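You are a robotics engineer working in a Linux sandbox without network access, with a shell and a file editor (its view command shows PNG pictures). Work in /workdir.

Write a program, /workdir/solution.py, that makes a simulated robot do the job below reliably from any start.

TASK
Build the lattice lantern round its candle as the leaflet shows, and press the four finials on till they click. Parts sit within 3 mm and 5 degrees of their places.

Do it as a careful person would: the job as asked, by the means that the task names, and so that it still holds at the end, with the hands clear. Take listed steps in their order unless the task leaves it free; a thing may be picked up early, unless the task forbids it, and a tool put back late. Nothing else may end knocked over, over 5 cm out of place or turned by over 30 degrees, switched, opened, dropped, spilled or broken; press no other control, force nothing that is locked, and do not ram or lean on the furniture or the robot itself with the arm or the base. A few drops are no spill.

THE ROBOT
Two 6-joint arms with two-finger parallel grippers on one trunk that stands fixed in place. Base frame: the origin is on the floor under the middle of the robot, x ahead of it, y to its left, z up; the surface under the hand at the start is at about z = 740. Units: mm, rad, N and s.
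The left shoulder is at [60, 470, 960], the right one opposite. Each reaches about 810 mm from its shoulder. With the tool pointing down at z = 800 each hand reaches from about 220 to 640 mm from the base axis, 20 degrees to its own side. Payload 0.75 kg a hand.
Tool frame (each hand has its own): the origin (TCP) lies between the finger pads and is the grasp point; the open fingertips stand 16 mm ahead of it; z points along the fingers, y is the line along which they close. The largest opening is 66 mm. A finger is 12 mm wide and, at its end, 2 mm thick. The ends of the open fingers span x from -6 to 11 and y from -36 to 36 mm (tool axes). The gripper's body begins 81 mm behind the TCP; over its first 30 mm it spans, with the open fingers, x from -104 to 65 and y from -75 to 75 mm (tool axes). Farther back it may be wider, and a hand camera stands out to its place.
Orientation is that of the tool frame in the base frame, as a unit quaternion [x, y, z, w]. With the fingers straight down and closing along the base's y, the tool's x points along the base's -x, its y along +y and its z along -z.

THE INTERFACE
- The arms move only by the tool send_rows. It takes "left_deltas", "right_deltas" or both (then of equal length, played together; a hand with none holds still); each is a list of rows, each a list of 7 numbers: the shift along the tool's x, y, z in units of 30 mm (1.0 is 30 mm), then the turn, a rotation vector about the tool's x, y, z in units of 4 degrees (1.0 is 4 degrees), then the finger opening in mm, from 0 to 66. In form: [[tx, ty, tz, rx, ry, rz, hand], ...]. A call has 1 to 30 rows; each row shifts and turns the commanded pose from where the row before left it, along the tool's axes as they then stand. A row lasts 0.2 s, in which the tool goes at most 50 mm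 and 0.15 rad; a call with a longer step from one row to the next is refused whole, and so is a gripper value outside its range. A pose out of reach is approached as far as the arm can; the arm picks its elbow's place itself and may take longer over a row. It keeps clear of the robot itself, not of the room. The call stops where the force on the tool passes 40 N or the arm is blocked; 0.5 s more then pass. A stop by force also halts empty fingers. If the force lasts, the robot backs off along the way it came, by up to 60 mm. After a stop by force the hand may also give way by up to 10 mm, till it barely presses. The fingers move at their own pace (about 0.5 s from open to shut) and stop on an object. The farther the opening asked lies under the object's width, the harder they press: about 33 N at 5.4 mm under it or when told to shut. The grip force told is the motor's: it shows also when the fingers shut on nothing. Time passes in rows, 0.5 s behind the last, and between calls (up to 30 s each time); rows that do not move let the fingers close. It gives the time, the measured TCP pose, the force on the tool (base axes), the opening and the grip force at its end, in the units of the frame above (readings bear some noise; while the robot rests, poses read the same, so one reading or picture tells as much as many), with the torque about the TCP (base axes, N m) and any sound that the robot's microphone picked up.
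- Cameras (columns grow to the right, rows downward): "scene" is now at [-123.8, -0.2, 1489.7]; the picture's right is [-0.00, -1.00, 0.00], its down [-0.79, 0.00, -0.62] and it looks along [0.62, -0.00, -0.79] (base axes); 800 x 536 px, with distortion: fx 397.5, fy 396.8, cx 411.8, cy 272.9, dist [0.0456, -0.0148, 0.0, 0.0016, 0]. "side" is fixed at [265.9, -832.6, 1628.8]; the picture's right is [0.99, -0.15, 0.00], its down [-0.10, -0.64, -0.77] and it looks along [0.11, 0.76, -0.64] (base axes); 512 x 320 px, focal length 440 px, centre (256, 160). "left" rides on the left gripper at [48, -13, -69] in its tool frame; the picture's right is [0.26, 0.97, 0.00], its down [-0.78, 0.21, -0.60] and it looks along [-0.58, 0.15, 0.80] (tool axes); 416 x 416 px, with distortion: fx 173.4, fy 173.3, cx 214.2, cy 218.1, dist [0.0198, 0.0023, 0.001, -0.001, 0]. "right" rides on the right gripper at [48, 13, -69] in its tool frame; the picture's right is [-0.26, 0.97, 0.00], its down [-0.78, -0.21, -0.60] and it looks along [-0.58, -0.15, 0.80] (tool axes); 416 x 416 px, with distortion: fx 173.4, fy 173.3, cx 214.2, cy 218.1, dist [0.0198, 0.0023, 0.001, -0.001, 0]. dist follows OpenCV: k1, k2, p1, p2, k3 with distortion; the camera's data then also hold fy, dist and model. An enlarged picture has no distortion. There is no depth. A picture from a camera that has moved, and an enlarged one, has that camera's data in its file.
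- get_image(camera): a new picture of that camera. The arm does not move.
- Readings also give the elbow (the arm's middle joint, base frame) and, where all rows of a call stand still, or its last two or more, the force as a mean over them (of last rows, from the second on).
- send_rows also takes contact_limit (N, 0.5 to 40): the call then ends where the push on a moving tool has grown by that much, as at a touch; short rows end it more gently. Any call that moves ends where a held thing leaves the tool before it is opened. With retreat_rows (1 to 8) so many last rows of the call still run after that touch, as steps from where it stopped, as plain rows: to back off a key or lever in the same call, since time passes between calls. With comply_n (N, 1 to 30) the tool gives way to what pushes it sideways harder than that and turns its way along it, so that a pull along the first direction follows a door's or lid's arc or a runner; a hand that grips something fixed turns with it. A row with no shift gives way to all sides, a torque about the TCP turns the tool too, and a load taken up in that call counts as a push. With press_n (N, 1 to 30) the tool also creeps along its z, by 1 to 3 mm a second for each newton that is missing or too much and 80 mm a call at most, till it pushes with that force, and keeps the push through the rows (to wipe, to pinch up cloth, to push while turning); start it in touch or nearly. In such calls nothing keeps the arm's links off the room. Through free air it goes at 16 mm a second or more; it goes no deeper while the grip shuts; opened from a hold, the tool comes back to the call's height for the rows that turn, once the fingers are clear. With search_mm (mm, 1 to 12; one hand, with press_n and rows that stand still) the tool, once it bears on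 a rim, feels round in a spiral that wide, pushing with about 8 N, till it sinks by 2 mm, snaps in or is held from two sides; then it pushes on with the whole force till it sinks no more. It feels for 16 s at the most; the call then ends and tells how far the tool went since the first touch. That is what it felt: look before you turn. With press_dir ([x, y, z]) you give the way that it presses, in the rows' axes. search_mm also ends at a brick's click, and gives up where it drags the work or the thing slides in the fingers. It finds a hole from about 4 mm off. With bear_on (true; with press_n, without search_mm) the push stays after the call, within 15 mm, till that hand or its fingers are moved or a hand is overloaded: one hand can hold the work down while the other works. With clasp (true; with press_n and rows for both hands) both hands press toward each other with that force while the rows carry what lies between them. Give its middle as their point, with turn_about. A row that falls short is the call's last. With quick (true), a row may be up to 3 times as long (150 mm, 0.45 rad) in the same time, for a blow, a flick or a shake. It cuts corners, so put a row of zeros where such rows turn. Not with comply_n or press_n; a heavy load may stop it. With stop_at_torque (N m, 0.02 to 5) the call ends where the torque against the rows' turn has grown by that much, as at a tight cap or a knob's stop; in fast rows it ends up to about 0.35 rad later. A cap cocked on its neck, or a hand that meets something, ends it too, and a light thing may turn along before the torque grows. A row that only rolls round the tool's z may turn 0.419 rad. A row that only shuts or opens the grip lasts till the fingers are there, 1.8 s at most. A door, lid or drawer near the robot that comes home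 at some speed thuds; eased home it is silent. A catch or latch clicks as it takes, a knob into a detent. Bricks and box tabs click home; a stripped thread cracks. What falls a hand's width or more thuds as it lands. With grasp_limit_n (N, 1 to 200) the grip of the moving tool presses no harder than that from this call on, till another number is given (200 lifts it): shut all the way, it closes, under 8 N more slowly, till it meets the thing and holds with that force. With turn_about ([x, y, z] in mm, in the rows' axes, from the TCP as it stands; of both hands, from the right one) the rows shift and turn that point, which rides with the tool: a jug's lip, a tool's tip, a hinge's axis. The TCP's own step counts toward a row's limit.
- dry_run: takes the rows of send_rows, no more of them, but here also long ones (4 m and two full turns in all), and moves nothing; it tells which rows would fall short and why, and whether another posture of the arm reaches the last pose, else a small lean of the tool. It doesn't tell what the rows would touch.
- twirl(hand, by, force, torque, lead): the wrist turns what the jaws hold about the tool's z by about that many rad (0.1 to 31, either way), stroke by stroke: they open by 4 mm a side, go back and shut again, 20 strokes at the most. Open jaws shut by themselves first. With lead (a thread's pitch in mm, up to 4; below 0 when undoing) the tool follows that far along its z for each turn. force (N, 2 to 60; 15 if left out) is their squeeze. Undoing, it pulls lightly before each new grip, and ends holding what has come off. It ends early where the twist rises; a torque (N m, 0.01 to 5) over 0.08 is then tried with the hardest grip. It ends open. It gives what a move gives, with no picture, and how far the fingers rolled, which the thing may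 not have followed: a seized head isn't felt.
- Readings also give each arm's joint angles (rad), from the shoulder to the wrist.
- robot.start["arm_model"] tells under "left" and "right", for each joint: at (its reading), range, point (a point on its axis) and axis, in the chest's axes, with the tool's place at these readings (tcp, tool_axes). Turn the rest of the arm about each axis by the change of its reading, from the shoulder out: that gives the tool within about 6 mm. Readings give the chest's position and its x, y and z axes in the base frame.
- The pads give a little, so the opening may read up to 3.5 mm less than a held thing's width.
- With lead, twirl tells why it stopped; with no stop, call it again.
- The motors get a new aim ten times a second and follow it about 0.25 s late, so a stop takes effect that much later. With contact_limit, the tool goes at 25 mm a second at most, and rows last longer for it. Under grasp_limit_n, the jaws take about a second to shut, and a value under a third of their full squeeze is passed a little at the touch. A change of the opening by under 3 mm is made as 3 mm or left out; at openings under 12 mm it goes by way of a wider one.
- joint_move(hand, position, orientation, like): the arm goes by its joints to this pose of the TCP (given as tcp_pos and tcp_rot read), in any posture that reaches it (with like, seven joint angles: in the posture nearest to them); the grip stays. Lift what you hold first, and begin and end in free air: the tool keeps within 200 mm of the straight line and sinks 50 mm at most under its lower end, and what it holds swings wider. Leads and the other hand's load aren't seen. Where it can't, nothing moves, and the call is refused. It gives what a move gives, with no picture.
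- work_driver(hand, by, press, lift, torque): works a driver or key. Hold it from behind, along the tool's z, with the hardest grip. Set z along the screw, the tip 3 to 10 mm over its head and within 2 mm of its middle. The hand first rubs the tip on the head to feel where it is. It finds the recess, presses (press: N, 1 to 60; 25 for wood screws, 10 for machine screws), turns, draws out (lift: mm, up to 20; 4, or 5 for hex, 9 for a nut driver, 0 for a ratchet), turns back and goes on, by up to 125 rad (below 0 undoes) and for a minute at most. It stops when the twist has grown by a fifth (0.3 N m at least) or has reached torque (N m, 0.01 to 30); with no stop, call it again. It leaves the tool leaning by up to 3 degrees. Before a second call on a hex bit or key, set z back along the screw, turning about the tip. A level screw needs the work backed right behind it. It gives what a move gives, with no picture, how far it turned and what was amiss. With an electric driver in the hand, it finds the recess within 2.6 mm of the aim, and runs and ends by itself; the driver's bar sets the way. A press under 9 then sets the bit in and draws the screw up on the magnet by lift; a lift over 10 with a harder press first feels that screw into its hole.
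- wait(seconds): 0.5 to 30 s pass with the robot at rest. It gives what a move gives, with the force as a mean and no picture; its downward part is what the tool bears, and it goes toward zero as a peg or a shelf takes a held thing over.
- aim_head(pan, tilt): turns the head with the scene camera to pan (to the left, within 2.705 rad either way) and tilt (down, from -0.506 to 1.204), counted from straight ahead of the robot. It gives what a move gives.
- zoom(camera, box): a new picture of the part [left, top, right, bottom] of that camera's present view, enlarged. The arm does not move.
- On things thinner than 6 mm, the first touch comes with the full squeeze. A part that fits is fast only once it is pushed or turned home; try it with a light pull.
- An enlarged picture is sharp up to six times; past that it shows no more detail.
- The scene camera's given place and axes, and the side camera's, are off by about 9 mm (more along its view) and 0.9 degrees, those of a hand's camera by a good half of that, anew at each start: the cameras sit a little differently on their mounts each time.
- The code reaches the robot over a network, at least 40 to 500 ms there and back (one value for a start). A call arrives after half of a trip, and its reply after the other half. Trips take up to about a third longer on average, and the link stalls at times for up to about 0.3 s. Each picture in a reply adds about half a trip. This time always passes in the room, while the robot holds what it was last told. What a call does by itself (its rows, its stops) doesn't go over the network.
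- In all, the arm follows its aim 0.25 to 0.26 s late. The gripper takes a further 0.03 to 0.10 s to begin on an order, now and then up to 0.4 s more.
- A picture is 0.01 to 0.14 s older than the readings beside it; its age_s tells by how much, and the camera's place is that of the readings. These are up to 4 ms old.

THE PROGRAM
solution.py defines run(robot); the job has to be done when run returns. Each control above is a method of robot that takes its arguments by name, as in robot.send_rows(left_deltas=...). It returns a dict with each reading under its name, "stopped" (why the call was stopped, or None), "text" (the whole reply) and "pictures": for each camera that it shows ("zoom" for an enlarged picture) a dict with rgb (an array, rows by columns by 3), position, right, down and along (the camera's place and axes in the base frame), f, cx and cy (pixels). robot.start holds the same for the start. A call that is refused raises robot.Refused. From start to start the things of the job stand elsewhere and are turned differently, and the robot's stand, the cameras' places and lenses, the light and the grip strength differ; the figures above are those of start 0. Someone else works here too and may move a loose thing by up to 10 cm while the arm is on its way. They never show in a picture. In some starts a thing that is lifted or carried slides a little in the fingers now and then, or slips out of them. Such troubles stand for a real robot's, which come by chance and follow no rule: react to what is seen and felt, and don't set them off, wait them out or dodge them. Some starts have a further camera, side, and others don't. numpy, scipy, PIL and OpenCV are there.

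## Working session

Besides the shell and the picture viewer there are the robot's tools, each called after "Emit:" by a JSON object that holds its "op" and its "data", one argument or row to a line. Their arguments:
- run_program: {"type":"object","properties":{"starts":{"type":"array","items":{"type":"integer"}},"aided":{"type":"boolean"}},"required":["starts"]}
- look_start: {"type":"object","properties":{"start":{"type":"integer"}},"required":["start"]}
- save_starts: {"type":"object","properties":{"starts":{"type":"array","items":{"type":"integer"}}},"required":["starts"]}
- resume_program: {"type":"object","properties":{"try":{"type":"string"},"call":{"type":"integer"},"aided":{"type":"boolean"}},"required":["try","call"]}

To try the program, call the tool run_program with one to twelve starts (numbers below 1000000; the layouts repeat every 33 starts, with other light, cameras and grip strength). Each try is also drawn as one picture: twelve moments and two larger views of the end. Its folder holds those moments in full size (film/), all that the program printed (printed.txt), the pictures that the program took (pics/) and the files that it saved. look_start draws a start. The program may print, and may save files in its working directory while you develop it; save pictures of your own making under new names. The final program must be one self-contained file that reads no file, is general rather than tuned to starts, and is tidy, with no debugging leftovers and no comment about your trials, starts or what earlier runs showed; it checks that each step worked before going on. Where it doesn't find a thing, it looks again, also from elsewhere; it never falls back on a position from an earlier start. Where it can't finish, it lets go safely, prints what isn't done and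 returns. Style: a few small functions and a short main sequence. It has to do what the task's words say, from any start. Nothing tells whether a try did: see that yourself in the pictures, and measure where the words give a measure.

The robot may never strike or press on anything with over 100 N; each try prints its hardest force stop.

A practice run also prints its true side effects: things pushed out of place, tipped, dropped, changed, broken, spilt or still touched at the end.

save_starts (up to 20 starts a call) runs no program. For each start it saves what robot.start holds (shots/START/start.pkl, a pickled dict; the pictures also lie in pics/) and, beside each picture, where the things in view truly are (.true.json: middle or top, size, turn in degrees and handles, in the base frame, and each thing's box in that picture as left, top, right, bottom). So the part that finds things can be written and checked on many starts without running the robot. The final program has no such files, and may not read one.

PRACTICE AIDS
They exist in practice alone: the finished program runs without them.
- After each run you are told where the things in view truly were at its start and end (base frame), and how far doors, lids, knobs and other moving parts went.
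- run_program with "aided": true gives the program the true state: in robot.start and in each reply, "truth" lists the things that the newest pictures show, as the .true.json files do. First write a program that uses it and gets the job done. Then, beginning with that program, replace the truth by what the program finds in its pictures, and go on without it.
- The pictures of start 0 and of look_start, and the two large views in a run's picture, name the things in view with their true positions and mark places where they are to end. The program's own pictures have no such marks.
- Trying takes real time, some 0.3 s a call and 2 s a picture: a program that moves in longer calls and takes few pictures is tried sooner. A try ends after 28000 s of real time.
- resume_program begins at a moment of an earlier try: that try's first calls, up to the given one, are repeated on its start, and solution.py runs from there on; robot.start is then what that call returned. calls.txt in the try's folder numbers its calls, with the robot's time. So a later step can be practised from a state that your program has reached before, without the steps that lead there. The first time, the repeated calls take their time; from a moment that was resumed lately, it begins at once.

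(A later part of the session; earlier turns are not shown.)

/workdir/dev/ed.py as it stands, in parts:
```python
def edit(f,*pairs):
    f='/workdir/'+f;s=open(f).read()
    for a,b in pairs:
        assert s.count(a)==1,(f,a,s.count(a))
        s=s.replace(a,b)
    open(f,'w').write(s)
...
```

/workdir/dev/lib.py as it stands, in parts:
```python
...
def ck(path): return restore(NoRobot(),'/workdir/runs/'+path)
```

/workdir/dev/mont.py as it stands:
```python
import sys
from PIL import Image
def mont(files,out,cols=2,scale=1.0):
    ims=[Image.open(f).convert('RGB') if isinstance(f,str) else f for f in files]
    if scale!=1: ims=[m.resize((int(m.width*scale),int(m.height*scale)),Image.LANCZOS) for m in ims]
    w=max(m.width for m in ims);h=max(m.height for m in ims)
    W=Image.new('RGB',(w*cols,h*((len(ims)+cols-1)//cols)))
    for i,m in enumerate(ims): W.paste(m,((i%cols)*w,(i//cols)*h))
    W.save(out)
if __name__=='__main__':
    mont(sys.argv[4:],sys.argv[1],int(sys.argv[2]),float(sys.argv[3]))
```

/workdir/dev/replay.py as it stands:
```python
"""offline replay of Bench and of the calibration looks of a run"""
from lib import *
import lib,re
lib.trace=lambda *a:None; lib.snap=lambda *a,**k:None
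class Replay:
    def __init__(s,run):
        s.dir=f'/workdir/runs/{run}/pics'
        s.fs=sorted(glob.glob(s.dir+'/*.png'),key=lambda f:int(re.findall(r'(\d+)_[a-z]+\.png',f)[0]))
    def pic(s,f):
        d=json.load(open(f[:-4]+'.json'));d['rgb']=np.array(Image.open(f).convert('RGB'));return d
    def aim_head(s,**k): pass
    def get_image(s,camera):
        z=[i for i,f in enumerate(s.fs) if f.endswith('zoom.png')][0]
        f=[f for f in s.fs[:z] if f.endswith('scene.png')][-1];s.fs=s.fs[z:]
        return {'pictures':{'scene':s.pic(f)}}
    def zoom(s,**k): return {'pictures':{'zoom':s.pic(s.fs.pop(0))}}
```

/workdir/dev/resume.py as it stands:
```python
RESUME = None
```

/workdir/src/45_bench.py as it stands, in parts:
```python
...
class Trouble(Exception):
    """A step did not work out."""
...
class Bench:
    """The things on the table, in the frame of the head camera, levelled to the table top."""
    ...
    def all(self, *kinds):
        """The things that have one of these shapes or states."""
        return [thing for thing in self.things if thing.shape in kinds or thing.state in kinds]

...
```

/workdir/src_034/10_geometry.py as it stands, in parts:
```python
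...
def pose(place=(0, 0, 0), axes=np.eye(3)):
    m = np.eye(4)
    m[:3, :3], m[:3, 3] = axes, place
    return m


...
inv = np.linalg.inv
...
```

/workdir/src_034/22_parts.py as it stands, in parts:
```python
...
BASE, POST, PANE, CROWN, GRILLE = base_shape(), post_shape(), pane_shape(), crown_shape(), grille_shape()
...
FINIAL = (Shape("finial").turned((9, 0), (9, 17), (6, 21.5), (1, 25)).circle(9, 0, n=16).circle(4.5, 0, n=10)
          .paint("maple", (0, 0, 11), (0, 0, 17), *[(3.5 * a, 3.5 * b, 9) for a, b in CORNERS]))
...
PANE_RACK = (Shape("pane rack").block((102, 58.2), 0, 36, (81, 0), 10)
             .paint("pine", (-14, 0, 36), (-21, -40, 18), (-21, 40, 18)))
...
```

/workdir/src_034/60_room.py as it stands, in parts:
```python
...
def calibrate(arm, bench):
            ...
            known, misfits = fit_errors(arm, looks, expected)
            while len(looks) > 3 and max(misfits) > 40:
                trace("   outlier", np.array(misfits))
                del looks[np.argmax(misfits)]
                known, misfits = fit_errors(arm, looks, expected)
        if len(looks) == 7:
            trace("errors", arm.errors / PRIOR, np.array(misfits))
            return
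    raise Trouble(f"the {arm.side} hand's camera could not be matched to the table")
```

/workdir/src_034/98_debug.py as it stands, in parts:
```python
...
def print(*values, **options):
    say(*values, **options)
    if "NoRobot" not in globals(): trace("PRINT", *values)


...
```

View /workdir/pics/a.png

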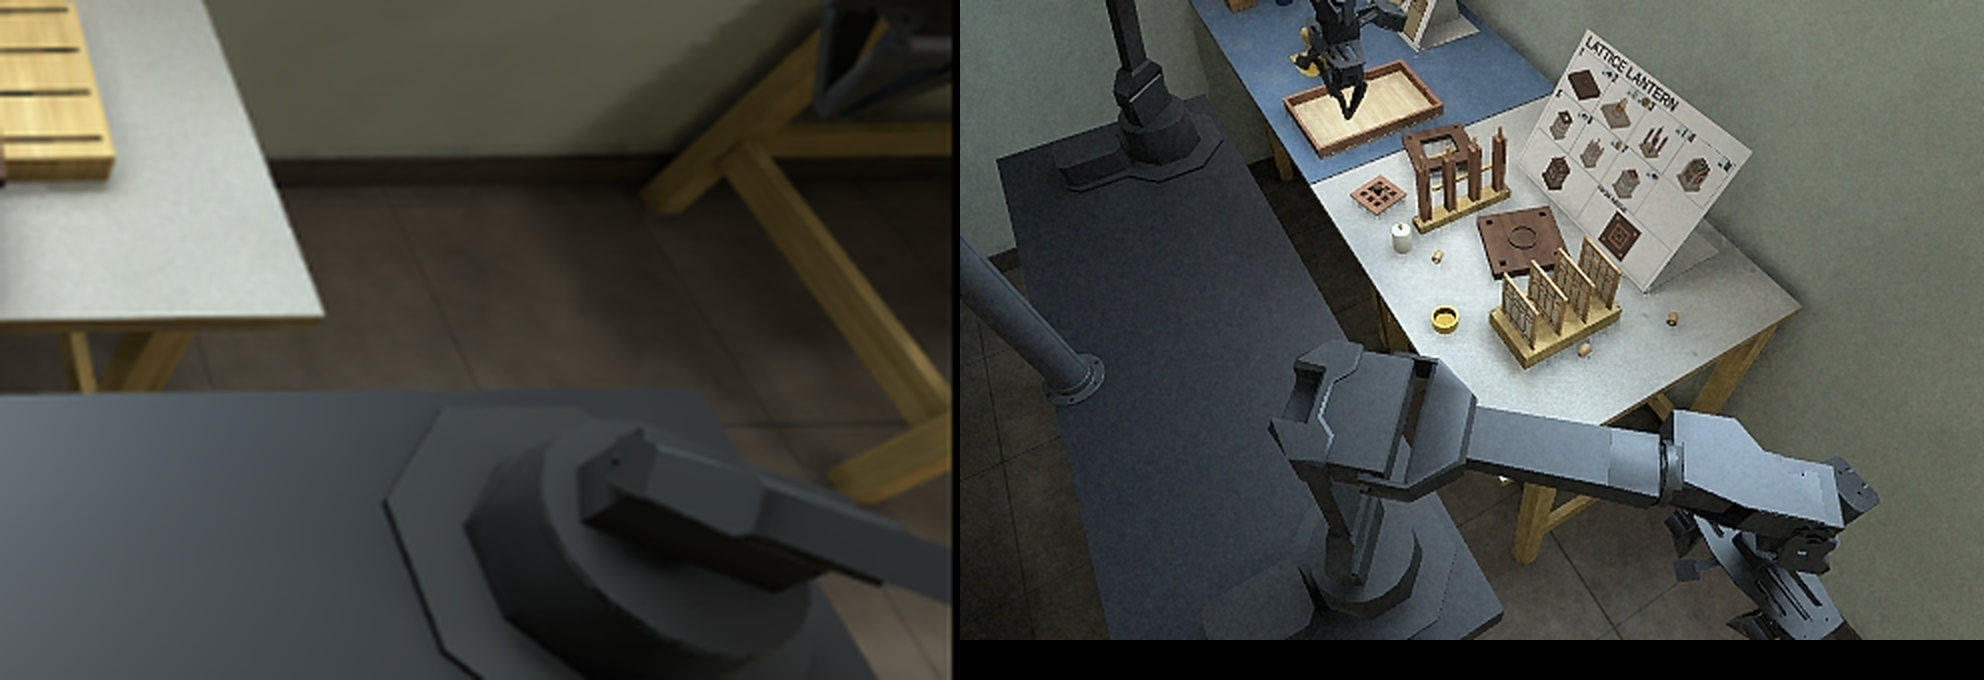

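```bash
cd /workdir; awk '/^search finial/ && $(NF)>0.58 && $(NF-1)>0.42' runs/028_start151/trace.txt | cut -c1-160; grep -E "^search (p|b)|^leaflet|^plan finial" runs/028_start151/trace.txt | cut -c1-160; ls runs/028_start151 | grep ck | sort -V | tail -3; python - <<'E'
from PIL import Image
import glob
a=Image.open(sorted(glob.glob('/workdir/runs/028_start151/film/*'))[-1]);print(a.size)
a=a.crop((270,110,470,260)).resize((1000,750),Image.LANCZOS);a.save('/workdir/pics/a.png')
E
```

```text
search finial [ 705.   -331.05  748.69] 0.65 0.97
search finial [409.56   5.53 749.05] 0.67 0.87
search finial [ 545.38 -299.57  749.09] 0.74 0.96
search finial [ 639.55 -214.12  748.61] 0.47 0.62
search post rack [432.5  101.28 736.02] 0.65 0.89
search pane rack [ 449.57 -218.8   736.67] 0.76 0.93
search base [578.28 -38.21 738.85] 0.92 0.89
leaflet [ 256.04 -140.47] 2.9 [1.97 1.84 6.96] [ 0.09  1.12 -0.36]
plan finial 5.66 0 14 2.87 right 100.0
search base [601.87 -27.34 739.98] 0.9 1.0
search base [456.92 -59.43 740.01] 0.91 1.0
plan finial 15.91 0 25 4.99 right 125.0
plan finial 8.99 0 3 1.71 right 50.0
plan finial 7.29 0 2 1.74 right 60.0
plan finial 5.55 0 0 5.55 right 80.0
plan finial 51 0 0 inf left 20.0
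ck1016.pkl
ck1040.pkl
ck1046.pkl
(640, 400)
```

View /workdir/pics/a.png

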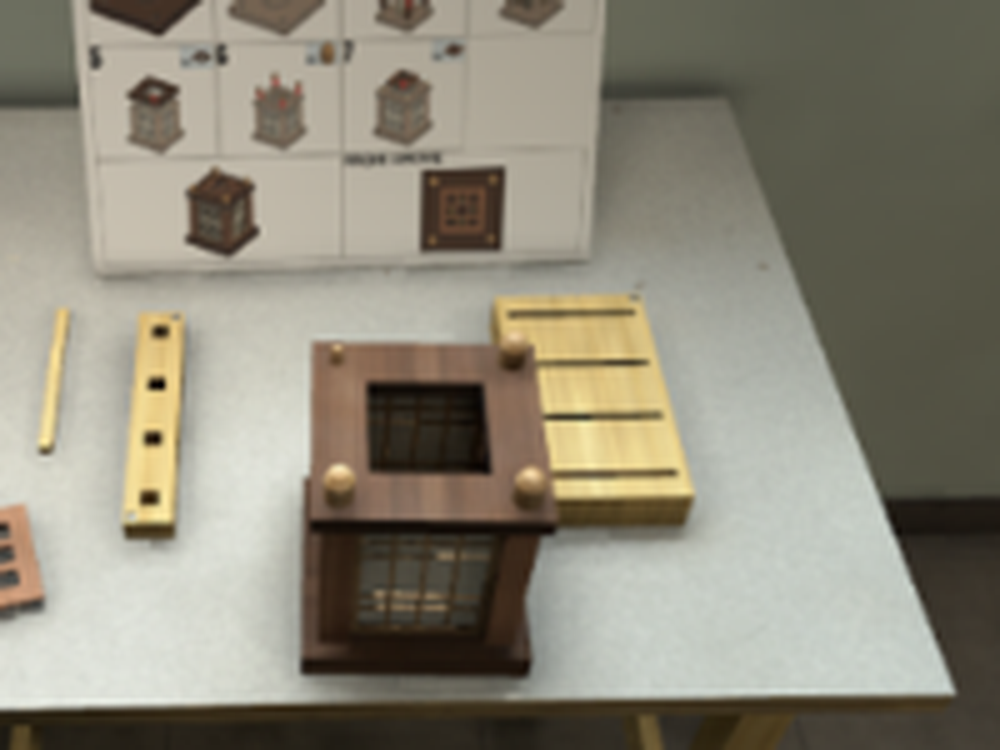

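```bash
cd /workdir/dev; python - <<'E'
from lib import *
import lib
lib.trace=lambda *a:None
b,arms=ck('028_start151/ck1046.pkl')
rack=b.all(PANE_RACK)[0]
for t in b.all(FINIAL): print(t.state,t.pose[:3,3],t.pose[:3,2],'in rack frame',(inv(rack.pose)@t.pose)[:3,3],(inv(rack.pose)@t.pose)[:3,2])
print(rack.pose,b.leaflet,b.low,b.high,b.base.pose[:3,3]); print(arms[1].errors)
E
ls ../runs/028_start151 | grep -v ck | tail -8; tail -30 ../runs/028_start151/trace.txt | cut -c1-150; cat ../runs/028_start151/calls.txt | tail -3
```

```text
built [ 326.56 -133.52  906.14] [-0.  0.  1.] in rack frame [-120.89   90.18  167.23] [ 0. -0.  1.]
built [328.09 -25.53 905.9 ] [-0.  0.  1.] in rack frame [-117.38  198.12  167.24] [ 0. -0.  1.]
built [ 434.55 -135.05  906.19] [-0.  0.  1.] in rack frame [-12.95  86.66 167.08] [ 0. -0.  1.]
loose [ 639.55 -214.12  748.61] [ 0.48  0.88 -0.  ] in rack frame [190.29   4.23   8.94] [0.49 0.87 0.  ]
[[   1.     -0.02   -0.    449.39]
 [   0.02    1.      0.   -221.86]
 [   0.     -0.      1.    739.34]
 [   0.      0.      0.      1.  ]] [[  0.05   0.26  -0.97 694.09]
 [ -1.     0.01  -0.05 -37.88]
 [ -0.     0.97   0.26 739.64]
 [  0.     0.     0.     1.  ]] [ 286. -432.] [749.39 336.  ] [381.39 -80.66 740.05]
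[ 0.03  0.01 -0.01 -0.02 -0.01  0.03  6.16  2.39 -1.69 -1.76 -1.04 -5.   -0.   -0.    0.  ]
s155_refit.jpg
s156_refit.jpg
s157_sight.jpg
s158_sight.jpg
s159_refit.jpg
s160_refit.jpg
solution.py
trace.txt
      [s157]
   FORCE [4.5, 4.0, 1.2]
   settle [-0.85 -0.88 -0.71]
   settle [-0.16 -0.9  -1.52]
   settle [0.56 0.27 0.16]
   creep [ 0.57 -0.56 -0.45  0.06 -0.07 -0.03]
sight finial 0.64 [ 0.27 -0.38 -0.81  0.13  0.   -0.07]
      [s158]
   settle [ 0.75 -0.79 -0.09]
   FORCE [5.3, 3.4, -0.1]
   settle [-0.7  -0.74 -1.14]
   settle [-0.66 -1.17 -0.02]
   settle [-0.08 -0.44  0.36]
pressing 8 [ 0.57 -0.05  1.08] [1.2, 1.1, 1.9] 7.4 [-0.  0.]
pressing 13 [-0.8  -0.8   0.55] [-0.7, -1.3, 7.7] 7.6 [-0.  0.]
HEARD  snap
refit True post 0.68 [ 0.01 -0.03 -0.01 -0.03 -0.01 -0.02]
      [s159]
refit True finial 0.42 [-0.03 -0.33  0.03  0.   -0.01  0.  ]
      [s160]
search finial [596.95 266.1  749.08] 0.17 0.09
built pos:0.1/0.00 pos:0.3/0.58 pos:0.4/0.73 pos:0.0/0.65 pan:0.6/0.63 pan:0.0/0.00 pan:0.3/0.52 pan:0.0/0.00 bas:0.4/0.88 cro:0.8/0.89 soc:0.0/0.00 c
CHECKPOINT 1040 ['pos', 'pos', 'pos', 'pos', 'pan', 'pan', 'pan', 'pan', 'bas', 'cro', 'soc', 'can', 'fin', 'fin', 'fin']
   creep [ 0.94 -0.07 -0.35  0.03 -0.01 -0.04]
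   creep [-0.06 -0.14 -0.08  0.02  0.01 -0.01]
search finial [ 639.55 -214.12  748.61] 0.47 0.62
CHECKPOINT 1046 ['pos', 'pos', 'pos', 'pos', 'pan', 'pan', 'pan', 'pan', 'bas', 'cro', 'soc', 'can', 'fin', 'fin', 'fin']
plan finial 51 0 0 inf left 20.0
awkward inf
PRINT Stopped: no hand can move the finial. Not done: finial, grille.
1044 2767.6 s zoom
1045 2774.7 s send_rows
1046 2781.6 s send_rows
```

```bash
cd /workdir/dev; sed -n 138,152p ../src/60_room.py; python - <<'E'
from ed import *
edit('src/60_room.py',
('''            return
    raise Trouble(f"the {arm.side} hand's camera could not be matched to the table")''',
'''            break
    if len(looks) < 4:
        raise Trouble(f"the {arm.side} hand's camera could not be matched to the table")'''))
E
cat > z4.py <<'E'
from replay import *
class Stop(Exception): pass
class R2(Replay):
    def zoom(s,camera,box):
        if not hasattr(s,'seen'): s.seen=[]
        if len(s.seen)<4: s.seen.append((np.array(box),Replay.zoom(s)));return s.seen[-1][1]
        return min(s.seen,key=lambda e:abs(e[0]-box).sum())[1]
lib.trace=lambda *a: print(*a)
for run in ('035_start229','035_start225','034_start231'):
    b=Bench.__new__(Bench)
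    def stop(o): raise Stop
    b.find_edges=stop
    try: b.__init__(R2(run),0,.9)
    except Stop: print([t.pose[2,3].round(2) for t in b.all('fixed',BASE)])
E
python z4.py; cd ..; dev/build.sh dev/ck.py dev/resume.py
```

```text
        move, quality, information = max((match([view], marks, view.pose, sigma * scale, cover) for scale in (1, 2)),
                                         key=lambda fit: fit[1])
        trace("calib", arm.q, quality, to_twist(inv(view.pose) @ move @ view.pose) / spread(1, 1, 1, 1, 1, 1))
        if quality > 0.45:
            looks.append((arm.q, inv(move) @ view.pose, inv(inv(information + np.diag(sigma ** -2)) + floor)))
            known, misfits = fit_errors(arm, looks, expected)
            while len(looks) > 3 and max(misfits) > 40:
                trace("   outlier", np.array(misfits))
                del looks[np.argmax(misfits)]
                known, misfits = fit_errors(arm, looks, expected)
        if len(looks) == 7:
            trace("errors", arm.errors / PRIOR, np.array(misfits))
            return
    raise Trouble(f"the {arm.side} hand's camera could not be matched to the table")
search post rack [397.37  42.51 722.68] 0.6451161578453383 0.9358078837394714
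search pane rack [ 413.32 -281.93  730.56] 0.7772716236068646 0.9506223930204093
search base [536.84 -75.68 735.97] 0.8833234658246613 0.9184272289276123
fixtures [   3.66 -325.12   -0.04] [-118.3     0.1  1510.29]
[np.float64(740.01), np.float64(739.99), np.float64(740.0)]
search post rack [382.43 139.23 728.59] 0.7343391282445053 0.9674440026283221
search pane rack [ 405.98 -177.    731.99] 0.7461219074736753 0.8904106020927429
search base [489.13 -10.25 736.25] 0.9246807088965772 0.9178619384765566
fixtures [   3.49 -325.19   -0.02] [-123.5    -0.1  1504.52]
[np.float64(740.01), np.float64(739.99), np.float64(740.0)]
search post rack [453.28 251.22 749.65] 0.7559717557972025 0.9122424694572518
search pane rack [450.74 -77.65 739.29] 0.7517113179339522 0.9413421489537113
search base [580.86  94.32 739.29] 0.9180362641506877 0.8884611129536729
fixtures [   3.11 -325.18   -0.01] [-123.5     0.   1488.88]
[np.float64(740.0), np.float64(740.0), np.float64(740.0)]
1874 solution.py
```

Emit:
{"op": "run_program", "data": {
  "starts": [236,237,238,239,240,241,242,243,244,245,246,247]
}}

```text
start 236: the program ran to its end; ended at 2518 s after 945 calls; force stops 0; side effects: none; picture: runs/036_start236/film.png
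truly, at the start (base frame, mm): lantern base middle [517.0, 107.0, 754.0], turned -11.0 degrees; brass candle socket middle [320.0, -164.0, 751.0], turned 39.0 degrees; battery candle middle [314.0, 212.0, 774.0], turned -160.0 degrees; grooved post middle [391.0, 245.0, 830.0], turned -90.0 degrees; grooved post middle [447.0, 245.0, 830.0], turned -90.0 degrees; grooved post middle [503.0, 245.0, 830.0], turned -90.0 degrees; grooved post middle [559.0, 245.0, 830.0], turned -90.0 degrees; lattice pane middle [394.0, -80.0, 810.0], turned -90.0 degrees; lattice pane middle [448.0, -80.0, 810.0], turned -90.0 degrees; lattice pane middle [502.0, -80.0, 810.0], turned -90.0 degrees; lattice pane middle [556.0, -80.0, 810.0], turned -90.0 degrees; crown frame middle [586.0, 401.0, 753.0], turned -164.0 degrees; lattice grille middle [335.0, 334.0, 757.0], turned -46.0 degrees; finial middle [275.0, 61.0, 749.0], turned 178.0 degrees; finial middle [561.0, -203.0, 749.0], turned 133.0 degrees; finial middle [374.0, 102.0, 749.0], turned 136.0 degrees
truly, at the end (base frame, mm): lantern base middle [330.0, 63.0, 754.0], turned 43.0 degrees; brass candle socket middle [330.0, 64.0, 773.0], turned 131.0 degrees; battery candle middle [330.0, 63.0, 800.0], turned -26.0 degrees; grooved post middle [407.0, 61.0, 832.0], turned 133.0 degrees; grooved post middle [333.0, 140.0, 832.0], turned -137.0 degrees; grooved post middle [328.0, -13.0, 832.0], turned 43.0 degrees; grooved post middle [254.0, 67.0, 832.0], turned -47.0 degrees; lattice pane middle [370.0, 100.0, 826.0], turned -47.0 degrees; lattice pane middle [291.0, 27.0, 826.0], turned -47.0 degrees; lattice pane middle [367.0, 24.0, 826.0], turned -137.0 degrees; lattice pane middle [294.0, 103.0, 826.0],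 turned -138.0 degrees; crown frame middle [330.0, 64.0, 899.0], turned 133.0 degrees; lattice grille middle [331.0, 64.0, 916.0], turned -48.0 degrees; finial middle [333.0, 140.0, 919.0], turned 85.0 degrees; finial middle [328.0, -13.0, 919.0], turned -167.0 degrees; finial middle [254.0, 67.0, 919.0], turned 56.0 degrees
The lantern is built.

start 237: the program ran to its end; ended at 2769 s after 1059 calls; force stops 0; side effects: none; picture: runs/036_start237/film.png
truly, at the start (base frame, mm): lantern base middle [510.0, 3.0, 754.0], turned -143.0 degrees; brass candle socket middle [311.0, 48.0, 751.0], turned 20.0 degrees; battery candle middle [404.0, -293.0, 774.0], turned 6.0 degrees; grooved post middle [391.0, 145.0, 830.0], turned -90.0 degrees; grooved post middle [447.0, 145.0, 830.0], turned -90.0 degrees; grooved post middle [503.0, 145.0, 830.0], turned -90.0 degrees; grooved post middle [559.0, 145.0, 830.0], turned -90.0 degrees; lattice pane middle [394.0, -180.0, 810.0], turned -90.0 degrees; lattice pane middle [448.0, -180.0, 810.0], turned -90.0 degrees; lattice pane middle [502.0, -180.0, 810.0], turned -90.0 degrees; lattice pane middle [556.0, -180.0, 810.0], turned -90.0 degrees; crown frame middle [584.0, 307.0, 753.0], turned -21.0 degrees; lattice grille middle [371.0, 242.0, 757.0], turned 143.0 degrees; finial middle [660.0, -291.0, 749.0], turned 32.0 degrees; finial middle [609.0, -336.0, 749.0], turned 121.0 degrees; finial middle [372.0, -38.0, 749.0], turned -14.0 degrees
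truly, at the end (base frame, mm): lantern base middle [332.0, -20.0, 754.0], turned -158.0 degrees; brass candle socket middle [331.0, -21.0, 773.0], turned -94.0 degrees; battery candle middle [331.0, -20.0, 800.0], turned -137.0 degrees; grooved post middle [402.0, -50.0, 832.0], turned 112.0 degrees; grooved post middle [301.0, -90.0, 832.0], turned 21.0 degrees; grooved post middle [362.0, 50.0, 832.0], turned -158.0 degrees; grooved post middle [262.0, 11.0, 832.0], turned -68.0 degrees; lattice pane middle [352.0, -70.0, 826.0], turned 22.0 degrees; lattice pane middle [382.0, 0.0, 826.0], turned -68.0 degrees; lattice pane middle [281.0, -40.0, 826.0], turned -69.0 degrees; lattice pane middle [312.0, 30.0, 826.0], turned -159.0 degrees; crown frame middle [332.0, -20.0, 899.0], turned -69.0 degrees; lattice grille middle [333.0, -21.0, 916.0], turned 21.0 degrees; finial middle [402.0, -50.0, 919.0], turned -176.0 degrees; finial middle [301.0, -90.0, 919.0], turned -155.0 degrees; finial middle [262.0, 11.0, 919.0], turned -155.0 degrees
Handling the base: stopped in row 17 (right hand): the held thing left the tool; the commanded pose is now the measured one.
Handling the candle: the candle does not go right home.
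The lantern is built.

start 238: the program ran to its end; ended at 2707 s after 983 calls; force stops 0; side effects: none; picture: runs/036_start238/film.png
truly, at the start (base frame, mm): lantern base middle [464.0, 102.0, 754.0], turned 96.0 degrees; brass candle socket middle [298.0, 25.0, 751.0], turned 45.0 degrees; battery candle middle [425.0, 335.0, 774.0], turned 117.0 degrees; grooved post middle [391.0, 245.0, 830.0], turned -90.0 degrees; grooved post middle [447.0, 245.0, 830.0], turned -90.0 degrees; grooved post middle [503.0, 245.0, 830.0], turned -90.0 degrees; grooved post middle [559.0, 245.0, 830.0], turned -90.0 degrees; lattice pane middle [394.0, -80.0, 810.0], turned -90.0 degrees; lattice pane middle [448.0, -80.0, 810.0], turned -90.0 degrees; lattice pane middle [502.0, -80.0, 810.0], turned -90.0 degrees; lattice pane middle [556.0, -80.0, 810.0], turned -90.0 degrees; crown frame middle [550.0, 424.0, 754.0], turned 91.0 degrees; lattice grille middle [355.0, 470.0, 758.0], turned -101.0 degrees; finial middle [617.0, -79.0, 749.0], turned -142.0 degrees; finial middle [311.0, -59.0, 749.0], turned -99.0 degrees; finial middle [512.0, -174.0, 749.0], turned 52.0 degrees
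truly, at the end (base frame, mm): lantern base middle [333.0, 64.0, 754.0], turned 136.0 degrees; brass candle socket middle [333.0, 63.0, 773.0], turned 90.0 degrees; battery candle middle [333.0, 62.0, 800.0], turned -79.0 degrees; grooved post middle [334.0, -13.0, 832.0], turned 46.0 degrees; grooved post middle [409.0, 65.0, 832.0], turned 135.0 degrees; grooved post middle [332.0, 141.0, 832.0], turned -134.0 degrees; grooved post middle [257.0, 63.0, 832.0], turned -44.0 degrees; lattice pane middle [371.0, 103.0, 826.0], turned -44.0 degrees; lattice pane middle [371.0, 26.0, 826.0], turned -134.0 degrees; lattice pane middle [295.0, 25.0, 826.0], turned -44.0 degrees; lattice pane middle [294.0, 102.0, 826.0], turned -134.0 degrees; crown frame middle [333.0, 64.0, 899.0], turned 46.0 degrees; lattice grille middle [332.0, 64.0, 916.0], turned -134.0 degrees; finial middle [332.0, 141.0, 919.0], turned -126.0 degrees; finial middle [409.0, 65.0, 919.0], turned -142.0 degrees; finial middle [334.0, -13.0, 919.0], turned -89.0 degrees
Handling the candle: the candle is not where it was.
The lantern is built.

start 239: the program ran to its end; ended at 2414 s after 947 calls; force stops 0; side effects: none; picture: runs/036_start239/film.png
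truly, at the start (base frame, mm): lantern base middle [527.0, 55.0, 754.0], turned -34.0 degrees; brass candle socket middle [280.0, 123.0, 751.0], turned -87.0 degrees; battery candle middle [308.0, -228.0, 774.0], turned 65.0 degrees; grooved post middle [391.0, 195.0, 830.0], turned -90.0 degrees; grooved post middle [447.0, 195.0, 830.0], turned -90.0 degrees; grooved post middle [503.0, 195.0, 830.0], turned -90.0 degrees; grooved post middle [559.0, 195.0, 830.0], turned -90.0 degrees; lattice pane middle [394.0, -130.0, 810.0], turned -90.0 degrees; lattice pane middle [448.0, -130.0, 810.0], turned -90.0 degrees; lattice pane middle [502.0, -130.0, 810.0], turned -90.0 degrees; lattice pane middle [556.0, -130.0, 810.0], turned -90.0 degrees; crown frame middle [504.0, 301.0, 755.0], turned -91.0 degrees; lattice grille middle [327.0, 340.0, 757.0], turned 2.0 degrees; finial middle [285.0, -1.0, 749.0], turned -143.0 degrees; finial middle [649.0, -258.0, 749.0], turned -143.0 degrees; finial middle [385.0, -268.0, 749.0], turned 155.0 degrees
truly, at the end (base frame, mm): lantern base middle [376.0, 14.0, 754.0], turned 1.0 degrees; brass candle socket middle [376.0, 15.0, 773.0], turned -26.0 degrees; battery candle middle [376.0, 14.0, 800.0], turned 7.0 degrees; grooved post middle [431.0, -39.0, 832.0], turned 91.0 degrees; grooved post middle [428.0, 69.0, 832.0], turned 180.0 degrees; grooved post middle [323.0, -41.0, 832.0], turned 1.0 degrees; grooved post middle [320.0, 67.0, 832.0], turned -89.0 degrees; lattice pane middle [374.0, 68.0, 826.0], turned 1.0 degrees; lattice pane middle [321.0, 13.0, 826.0], turned -89.0 degrees; lattice pane middle [376.0, -40.0, 826.0], turned -179.0 degrees; lattice pane middle [430.0, 15.0, 826.0], turned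 -89.0 degrees; crown frame middle [376.0, 14.0, 899.0], turned -89.0 degrees; lattice grille middle [377.0, 14.0, 916.0], turned 91.0 degrees; finial middle [323.0, -41.0, 919.0], turned -162.0 degrees; finial middle [428.0, 69.0, 919.0], turned -90.0 degrees; finial middle [431.0, -39.0, 919.0], turned -78.0 degrees
The lantern is built.

start 240: the program ran to its end; ended at 3036 s after 1231 calls; force stops 0; side effects: none; picture: runs/036_start240/film.png
truly, at the start (base frame, mm): lantern base middle [558.0, -72.0, 754.0], turned 95.0 degrees; brass candle socket middle [445.0, 210.0, 751.0], turned -80.0 degrees; battery candle middle [333.0, -202.0, 774.0], turned 56.0 degrees; grooved post middle [441.0, 95.0, 830.0], turned -90.0 degrees; grooved post middle [497.0, 95.0, 830.0], turned -90.0 degrees; grooved post middle [553.0, 95.0, 830.0], turned -90.0 degrees; grooved post middle [609.0, 95.0, 830.0], turned -90.0 degrees; lattice pane middle [444.0, -230.0, 810.0], turned -90.0 degrees; lattice pane middle [498.0, -230.0, 810.0], turned -90.0 degrees; lattice pane middle [552.0, -230.0, 810.0], turned -90.0 degrees; lattice pane middle [606.0, -230.0, 810.0], turned -90.0 degrees; crown frame middle [591.0, 279.0, 754.0], turned -69.0 degrees; lattice grille middle [361.0, -27.0, 757.0], turned -9.0 degrees; finial middle [668.0, -91.0, 749.0], turned 14.0 degrees; finial middle [443.0, -18.0, 749.0], turned -19.0 degrees; finial middle [409.0, -121.0, 749.0], turned -64.0 degrees
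truly, at the end (base frame, mm): lantern base middle [381.0, -90.0, 754.0], turned 90.0 degrees; brass candle socket middle [381.0, -90.0, 773.0], turned -20.0 degrees; battery candle middle [381.0, -88.0, 800.0], turned 176.0 degrees; grooved post middle [435.0, -144.0, 832.0], turned 90.0 degrees; grooved post middle [327.0, -144.0, 832.0], turned 0.0 degrees; grooved post middle [327.0, -36.0, 832.0], turned -90.0 degrees; grooved post middle [435.0, -36.0, 832.0], turned -180.0 degrees; lattice pane middle [381.0, -144.0, 826.0], turned 0.0 degrees; lattice pane middle [327.0, -90.0, 826.0], turned 90.0 degrees; lattice pane middle [435.0, -90.0, 826.0], turned -90.0 degrees; lattice pane middle [381.0, -36.0, 826.0], turned 180.0 degrees; crown frame middle [381.0, -90.0, 899.0], turned -90.0 degrees; lattice grille middle [380.0, -90.0, 916.0], turned -90.0 degrees; finial middle [327.0, -36.0, 919.0], turned -46.0 degrees; finial middle [327.0, -144.0, 919.0], turned -54.0 degrees; finial middle [435.0, -144.0, 919.0], turned -108.0 degrees
The lantern is built.

start 241: the program ran to its end; ended at 2779 s after 1016 calls; force stops 0; side effects: none; picture: runs/036_start241/film.png
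truly, at the start (base frame, mm): lantern base middle [596.0, -31.0, 754.0], turned 90.0 degrees; brass candle socket middle [416.0, -333.0, 751.0], turned 43.0 degrees; battery candle middle [353.0, 133.0, 774.0], turned -61.0 degrees; grooved post middle [441.0, 95.0, 830.0], turned -90.0 degrees; grooved post middle [497.0, 95.0, 830.0], turned -90.0 degrees; grooved post middle [553.0, 95.0, 830.0], turned -90.0 degrees; grooved post middle [609.0, 95.0, 830.0], turned -90.0 degrees; lattice pane middle [444.0, -230.0, 810.0], turned -90.0 degrees; lattice pane middle [498.0, -230.0, 810.0], turned -90.0 degrees; lattice pane middle [552.0, -230.0, 810.0], turned -90.0 degrees; lattice pane middle [606.0, -230.0, 810.0], turned -90.0 degrees; crown frame middle [582.0, 206.0, 755.0], turned -15.0 degrees; lattice grille middle [356.0, 222.0, 757.0], turned 81.0 degrees; finial middle [409.0, -13.0, 749.0], turned -98.0 degrees; finial middle [368.0, -220.0, 749.0], turned 105.0 degrees; finial middle [461.0, -69.0, 749.0], turned 45.0 degrees
truly, at the end (base frame, mm): lantern base middle [385.0, -89.0, 754.0], turned 90.0 degrees; brass candle socket middle [385.0, -89.0, 773.0], turned -62.0 degrees; battery candle middle [385.0, -90.0, 800.0], turned -136.0 degrees; grooved post middle [331.0, -143.0, 832.0], turned 0.0 degrees; grooved post middle [439.0, -143.0, 832.0], turned 90.0 degrees; grooved post middle [331.0, -35.0, 832.0], turned -90.0 degrees; grooved post middle [439.0, -35.0, 832.0], turned -179.0 degrees; lattice pane middle [384.0, -143.0, 826.0], turned 0.0 degrees; lattice pane middle [439.0, -89.0, 826.0], turned 90.0 degrees; lattice pane middle [330.0, -88.0, 826.0], turned -90.0 degrees; lattice pane middle [384.0, -35.0, 826.0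], turned 180.0 degrees; crown frame middle [385.0, -88.0, 899.0], turned -90.0 degrees; lattice grille middle [386.0, -88.0, 916.0], turned 0.0 degrees; finial middle [439.0, -35.0, 919.0], turned 160.0 degrees; finial middle [439.0, -143.0, 919.0], turned -56.0 degrees; finial middle [331.0, -35.0, 919.0], turned -125.0 degrees
The lantern is built.

start 242: the program ran to its end; ended at 2829 s after 1045 calls; force stops 0; side effects: none; picture: runs/036_start242/film.png
truly, at the start (base frame, mm): lantern base middle [543.0, 9.0, 754.0], turned -70.0 degrees; brass candle socket middle [356.0, 65.0, 751.0], turned -150.0 degrees; battery candle middle [405.0, -39.0, 774.0], turned -161.0 degrees; grooved post middle [391.0, 145.0, 830.0], turned -90.0 degrees; grooved post middle [447.0, 145.0, 830.0], turned -90.0 degrees; grooved post middle [503.0, 145.0, 830.0], turned -90.0 degrees; grooved post middle [559.0, 145.0, 830.0], turned -90.0 degrees; lattice pane middle [394.0, -180.0, 810.0], turned -90.0 degrees; lattice pane middle [448.0, -180.0, 810.0], turned -90.0 degrees; lattice pane middle [502.0, -180.0, 810.0], turned -90.0 degrees; lattice pane middle [556.0, -180.0, 810.0], turned -90.0 degrees; crown frame middle [507.0, 306.0, 755.0], turned -42.0 degrees; lattice grille middle [337.0, 224.0, 757.0], turned 109.0 degrees; finial middle [591.0, -328.0, 749.0], turned -72.0 degrees; finial middle [279.0, -207.0, 749.0], turned -9.0 degrees; finial middle [593.0, -244.0, 749.0], turned -110.0 degrees
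truly, at the end (base frame, mm): lantern base middle [334.0, -16.0, 754.0], turned -75.0 degrees; brass candle socket middle [334.0, -15.0, 773.0], turned 16.0 degrees; battery candle middle [335.0, -15.0, 800.0], turned -146.0 degrees; grooved post middle [401.0, -53.0, 832.0], turned 106.0 degrees; grooved post middle [297.0, -82.0, 832.0], turned 15.0 degrees; grooved post middle [267.0, 22.0, 832.0], turned -75.0 degrees; grooved post middle [372.0, 51.0, 832.0], turned -165.0 degrees; lattice pane middle [348.0, -68.0, 826.0], turned 15.0 degrees; lattice pane middle [386.0, -1.0, 826.0], turned -74.0 degrees; lattice pane middle [282.0, -30.0, 826.0], turned -75.0 degrees; lattice pane middle [319.0, 36.0, 826.0], turned -165.0 degrees; crown frame middle [334.0, -16.0, 899.0], turned 16.0 degrees; lattice grille middle [333.0, -15.0, 917.0], turned -164.0 degrees; finial middle [297.0, -82.0, 919.0], turned -108.0 degrees; finial middle [401.0, -54.0, 919.0], turned -60.0 degrees; finial middle [267.0, 22.0, 919.0], turned -171.0 degrees
The lantern is built.

start 243: the program ran to its end; ended at 2583 s after 934 calls; force stops 0; side effects: none; picture: runs/036_start243/film.png
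truly, at the start (base frame, mm): lantern base middle [457.0, 47.0, 754.0], turned 87.0 degrees; brass candle socket middle [290.0, 249.0, 751.0], turned 168.0 degrees; battery candle middle [471.0, -267.0, 774.0], turned -54.0 degrees; grooved post middle [391.0, 195.0, 830.0], turned -90.0 degrees; grooved post middle [447.0, 195.0, 830.0], turned -90.0 degrees; grooved post middle [503.0, 195.0, 830.0], turned -90.0 degrees; grooved post middle [559.0, 195.0, 830.0], turned -90.0 degrees; lattice pane middle [394.0, -130.0, 810.0], turned -90.0 degrees; lattice pane middle [448.0, -130.0, 810.0], turned -90.0 degrees; lattice pane middle [502.0, -130.0, 810.0], turned -90.0 degrees; lattice pane middle [556.0, -130.0, 810.0], turned -90.0 degrees; crown frame middle [531.0, 306.0, 755.0], turned -176.0 degrees; lattice grille middle [346.0, 385.0, 758.0], turned 44.0 degrees; finial middle [580.0, 27.0, 749.0], turned 108.0 degrees; finial middle [279.0, -100.0, 749.0], turned 139.0 degrees; finial middle [619.0, -269.0, 749.0], turned -42.0 degrees
truly, at the end (base frame, mm): lantern base middle [332.0, 13.0, 754.0], turned 106.0 degrees; brass candle socket middle [332.0, 13.0, 773.0], turned -41.0 degrees; battery candle middle [332.0, 14.0, 800.0], turned 5.0 degrees; grooved post middle [294.0, -53.0, 832.0], turned 16.0 degrees; grooved post middle [399.0, -24.0, 832.0], turned 106.0 degrees; grooved post middle [370.0, 79.0, 832.0], turned -164.0 degrees; grooved post middle [266.0, 51.0, 832.0], turned -74.0 degrees; lattice pane middle [384.0, 28.0, 826.0], turned -74.0 degrees; lattice pane middle [280.0, -1.0, 826.0], turned -74.0 degrees; lattice pane middle [346.0, -39.0, 826.0], turned -165.0 degrees; lattice pane middle [318.0, 65.0, 826.0],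 turned -164.0 degrees; crown frame middle [332.0, 14.0, 899.0], turned 106.0 degrees; lattice grille middle [332.0, 14.0, 916.0], turned 106.0 degrees; finial middle [294.0, -53.0, 919.0], turned 75.0 degrees; finial middle [266.0, 51.0, 919.0], turned -24.0 degrees; finial middle [370.0, 79.0, 919.0], turned -72.0 degrees
Handling the pane: the pane does not go right home.
The lantern is built.

start 244: the program ran to its end; ended at 2568 s after 981 calls; force stops 0; side effects: none; picture: runs/036_start244/film.png
truly, at the start (base frame, mm): lantern base middle [557.0, -69.0, 754.0], turned -173.0 degrees; brass candle socket middle [414.0, -120.0, 751.0], turned 85.0 degrees; battery candle middle [282.0, -308.0, 774.0], turned 107.0 degrees; grooved post middle [391.0, 45.0, 830.0], turned -90.0 degrees; grooved post middle [447.0, 45.0, 830.0], turned -90.0 degrees; grooved post middle [503.0, 45.0, 830.0], turned -90.0 degrees; grooved post middle [559.0, 45.0, 830.0], turned -90.0 degrees; lattice pane middle [394.0, -280.0, 810.0], turned -90.0 degrees; lattice pane middle [448.0, -280.0, 810.0], turned -90.0 degrees; lattice pane middle [502.0, -280.0, 810.0], turned -90.0 degrees; lattice pane middle [556.0, -280.0, 810.0], turned -90.0 degrees; crown frame middle [555.0, 160.0, 755.0], turned -7.0 degrees; lattice grille middle [324.0, 160.0, 757.0], turned -126.0 degrees; finial middle [330.0, -156.0, 749.0], turned 151.0 degrees; finial middle [617.0, -276.0, 749.0], turned 35.0 degrees; finial middle [336.0, -196.0, 749.0], turned -63.0 degrees
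truly, at the end (base frame, mm): lantern base middle [337.0, -80.0, 754.0], turned 179.0 degrees; brass candle socket middle [337.0, -79.0, 773.0], turned 83.0 degrees; battery candle middle [337.0, -79.0, 800.0], turned -149.0 degrees; grooved post middle [390.0, -134.0, 832.0], turned 89.0 degrees; grooved post middle [282.0, -134.0, 832.0], turned -1.0 degrees; grooved post middle [391.0, -27.0, 832.0], turned 179.0 degrees; grooved post middle [283.0, -25.0, 832.0], turned -90.0 degrees; lattice pane middle [336.0, -134.0, 826.0], turned -1.0 degrees; lattice pane middle [390.0, -80.0, 826.0], turned 89.0 degrees; lattice pane middle [337.0, -26.0, 826.0], turned -1.0 degrees; lattice pane middle [283.0, -79.0, 826.0], turned -91.0 degrees; crown frame middle [336.0, -79.0, 899.0], turned -1.0 degrees; lattice grille middle [336.0, -79.0, 916.0], turned 89.0 degrees; finial middle [282.0, -134.0, 919.0], turned -64.0 degrees; finial middle [283.0, -25.0, 919.0], turned 156.0 degrees; finial middle [390.0, -134.0, 919.0], turned -84.0 degrees
The lantern is built.

start 245: the program ran to its end; ended at 2420 s after 872 calls; force stops 0; side effects: none; picture: runs/036_start245/film.png
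truly, at the start (base frame, mm): lantern base middle [534.0, -98.0, 754.0], turned 94.0 degrees; brass candle socket middle [391.0, -40.0, 751.0], turned 1.0 degrees; battery candle middle [316.0, -410.0, 774.0], turned 49.0 degrees; grooved post middle [391.0, 45.0, 830.0], turned -90.0 degrees; grooved post middle [447.0, 45.0, 830.0], turned -90.0 degrees; grooved post middle [503.0, 45.0, 830.0], turned -90.0 degrees; grooved post middle [559.0, 45.0, 830.0], turned -90.0 degrees; lattice pane middle [394.0, -280.0, 810.0], turned -90.0 degrees; lattice pane middle [448.0, -280.0, 810.0], turned -90.0 degrees; lattice pane middle [502.0, -280.0, 810.0], turned -90.0 degrees; lattice pane middle [556.0, -280.0, 810.0], turned -90.0 degrees; crown frame middle [557.0, 228.0, 754.0], turned -120.0 degrees; lattice grille middle [377.0, 162.0, 757.0], turned -11.0 degrees; finial middle [516.0, -397.0, 749.0], turned -110.0 degrees; finial middle [411.0, -444.0, 749.0], turned -2.0 degrees; finial middle [315.0, -296.0, 749.0], turned -156.0 degrees
truly, at the end (base frame, mm): lantern base middle [333.0, -100.0, 754.0], turned 90.0 degrees; brass candle socket middle [333.0, -100.0, 773.0], turned 135.0 degrees; battery candle middle [333.0, -99.0, 800.0], turned 18.0 degrees; grooved post middle [387.0, -154.0, 832.0], turned 91.0 degrees; grooved post middle [279.0, -154.0, 832.0], turned -2.0 degrees; grooved post middle [279.0, -46.0, 832.0], turned -90.0 degrees; grooved post middle [387.0, -46.0, 832.0], turned -180.0 degrees; lattice pane middle [333.0, -154.0, 826.0], turned 0.0 degrees; lattice pane middle [387.0, -100.0, 826.0], turned 90.0 degrees; lattice pane middle [333.0, -46.0, 826.0], turned -1.0 degrees; lattice pane middle [279.0, -100.0,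 826.0], turned -90.0 degrees; crown frame middle [333.0, -100.0, 899.0], turned 180.0 degrees; lattice grille middle [377.0, 162.0, 757.0], turned -11.0 degrees; finial middle [279.0, -154.0, 919.0], turned -73.0 degrees; finial middle [387.0, -154.0, 919.0], turned -75.0 degrees; finial middle [387.0, -46.0, 919.0], turned -60.0 degrees
Handling the finial: the finial is not where it was.
Handling the finial: the finial is not where it was.
Handling the finial: the finial is not where it was.
Handling the finial: the finial is not where it was.
Handling the finial: the fingers did not close on the finial.
Stopped: a finial was not found. Not done: finial, grille.

start 246: the program ran to its end; ended at 2404 s after 866 calls; force stops 0; side effects: none; picture: runs/036_start246/film.png
truly, at the start (base frame, mm): lantern base middle [553.0, -3.0, 754.0], turned 156.0 degrees; brass candle socket middle [367.0, -125.0, 751.0], turned -159.0 degrees; battery candle middle [367.0, 124.0, 774.0], turned -52.0 degrees; grooved post middle [441.0, 145.0, 830.0], turned -90.0 degrees; grooved post middle [497.0, 145.0, 830.0], turned -90.0 degrees; grooved post middle [553.0, 145.0, 830.0], turned -90.0 degrees; grooved post middle [609.0, 145.0, 830.0], turned -90.0 degrees; lattice pane middle [444.0, -180.0, 810.0], turned -90.0 degrees; lattice pane middle [498.0, -180.0, 810.0], turned -90.0 degrees; lattice pane middle [552.0, -180.0, 810.0], turned -90.0 degrees; lattice pane middle [606.0, -180.0, 810.0], turned -90.0 degrees; crown frame middle [620.0, 253.0, 754.0], turned -3.0 degrees; lattice grille middle [373.0, 255.0, 757.0], turned -83.0 degrees; finial middle [416.0, -281.0, 749.0], turned 144.0 degrees; finial middle [413.0, -330.0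, 749.0], turned -32.0 degrees; finial middle [492.0, -294.0, 749.0], turned 94.0 degrees
truly, at the end (base frame, mm): lantern base middle [386.0, -35.0, 754.0], turned 180.0 degrees; brass candle socket middle [386.0, -34.0, 773.0], turned 126.0 degrees; battery candle middle [386.0, -35.0, 800.0], turned -142.0 degrees; grooved post middle [332.0, 20.0, 832.0], turned -90.0 degrees; grooved post middle [440.0, -89.0, 832.0], turned 90.0 degrees; grooved post middle [332.0, -89.0, 832.0], turned 0.0 degrees; grooved post middle [441.0, 19.0, 832.0], turned -180.0 degrees; lattice pane middle [332.0, -34.0, 826.0], turned 90.0 degrees; lattice pane middle [386.0, -89.0, 826.0], turned 180.0 degrees; lattice pane middle [441.0, -35.0, 826.0], turned -90.0 degrees; lattice pane middle [386.0, 19.0, 826.0], turned 180.0 degrees; crown frame middle [386.0, -35.0, 899.0], turned 0.0 degrees; lattice grille middle [386.0, -35.0, 917.0], turned 179.0 degrees; finial middle [440.0, -89.0, 919.0], turned -178.0 degrees; finial middle [332.0, -89.0, 919.0], turned -90.0 degrees; finial middle [332.0, 20.0, 919.0], turned -180.0 degrees
The lantern is built.

start 247: the program ran to its end; ended at 2670 s after 1008 calls; force stops 0; side effects: none; picture: runs/036_start247/film.png
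truly, at the start (base frame, mm): lantern base middle [538.0, -85.0, 754.0], turned -76.0 degrees; brass candle socket middle [293.0, -125.0, 751.0], turned -83.0 degrees; battery candle middle [290.0, -265.0, 774.0], turned 143.0 degrees; grooved post middle [391.0, 45.0, 830.0], turned -90.0 degrees; grooved post middle [447.0, 45.0, 830.0], turned -90.0 degrees; grooved post middle [503.0, 45.0, 830.0], turned -90.0 degrees; grooved post middle [559.0, 45.0, 830.0], turned -90.0 degrees; lattice pane middle [394.0, -280.0, 810.0], turned -90.0 degrees; lattice pane middle [448.0, -280.0, 810.0], turned -90.0 degrees; lattice pane middle [502.0, -280.0, 810.0], turned -90.0 degrees; lattice pane middle [556.0, -280.0, 810.0], turned -90.0 degrees; crown frame middle [560.0, 225.0, 754.0], turned -128.0 degrees; lattice grille middle [316.0, 53.0, 757.0], turned -165.0 degrees; finial middle [467.0, -440.0, 749.0], turned 109.0 degrees; finial middle [354.0, -378.0, 749.0], turned -39.0 degrees; finial middle [404.0, -113.0, 749.0], turned -24.0 degrees
truly, at the end (base frame, mm): lantern base middle [332.0, -138.0, 754.0], turned -92.0 degrees; brass candle socket middle [332.0, -138.0, 773.0], turned -98.0 degrees; battery candle middle [332.0, -138.0, 800.0], turned 158.0 degrees; grooved post middle [385.0, -193.0, 832.0], turned 88.0 degrees; grooved post middle [277.0, -190.0, 832.0], turned -2.0 degrees; grooved post middle [280.0, -82.0, 832.0], turned -92.0 degrees; grooved post middle [388.0, -85.0, 832.0], turned 178.0 degrees; lattice pane middle [334.0, -83.0, 826.0], turned -2.0 degrees; lattice pane middle [331.0, -192.0, 826.0], turned 178.0 degrees; lattice pane middle [386.0, -139.0, 826.0], turned 88.0 degrees; lattice pane middle [278.0,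 -136.0, 826.0], turned -92.0 degrees; crown frame middle [332.0, -137.0, 899.0], turned 88.0 degrees; lattice grille middle [332.0, -137.0, 916.0], turned 178.0 degrees; finial middle [388.0, -85.0, 919.0], turned -77.0 degrees; finial middle [280.0, -82.0, 919.0], turned -165.0 degrees; finial middle [277.0, -190.0, 919.0], turned -107.0 degrees
Handling the base: stopped in row 7 (right hand): the held thing left the tool; the commanded pose is now the measured one.
The lantern is built.
```

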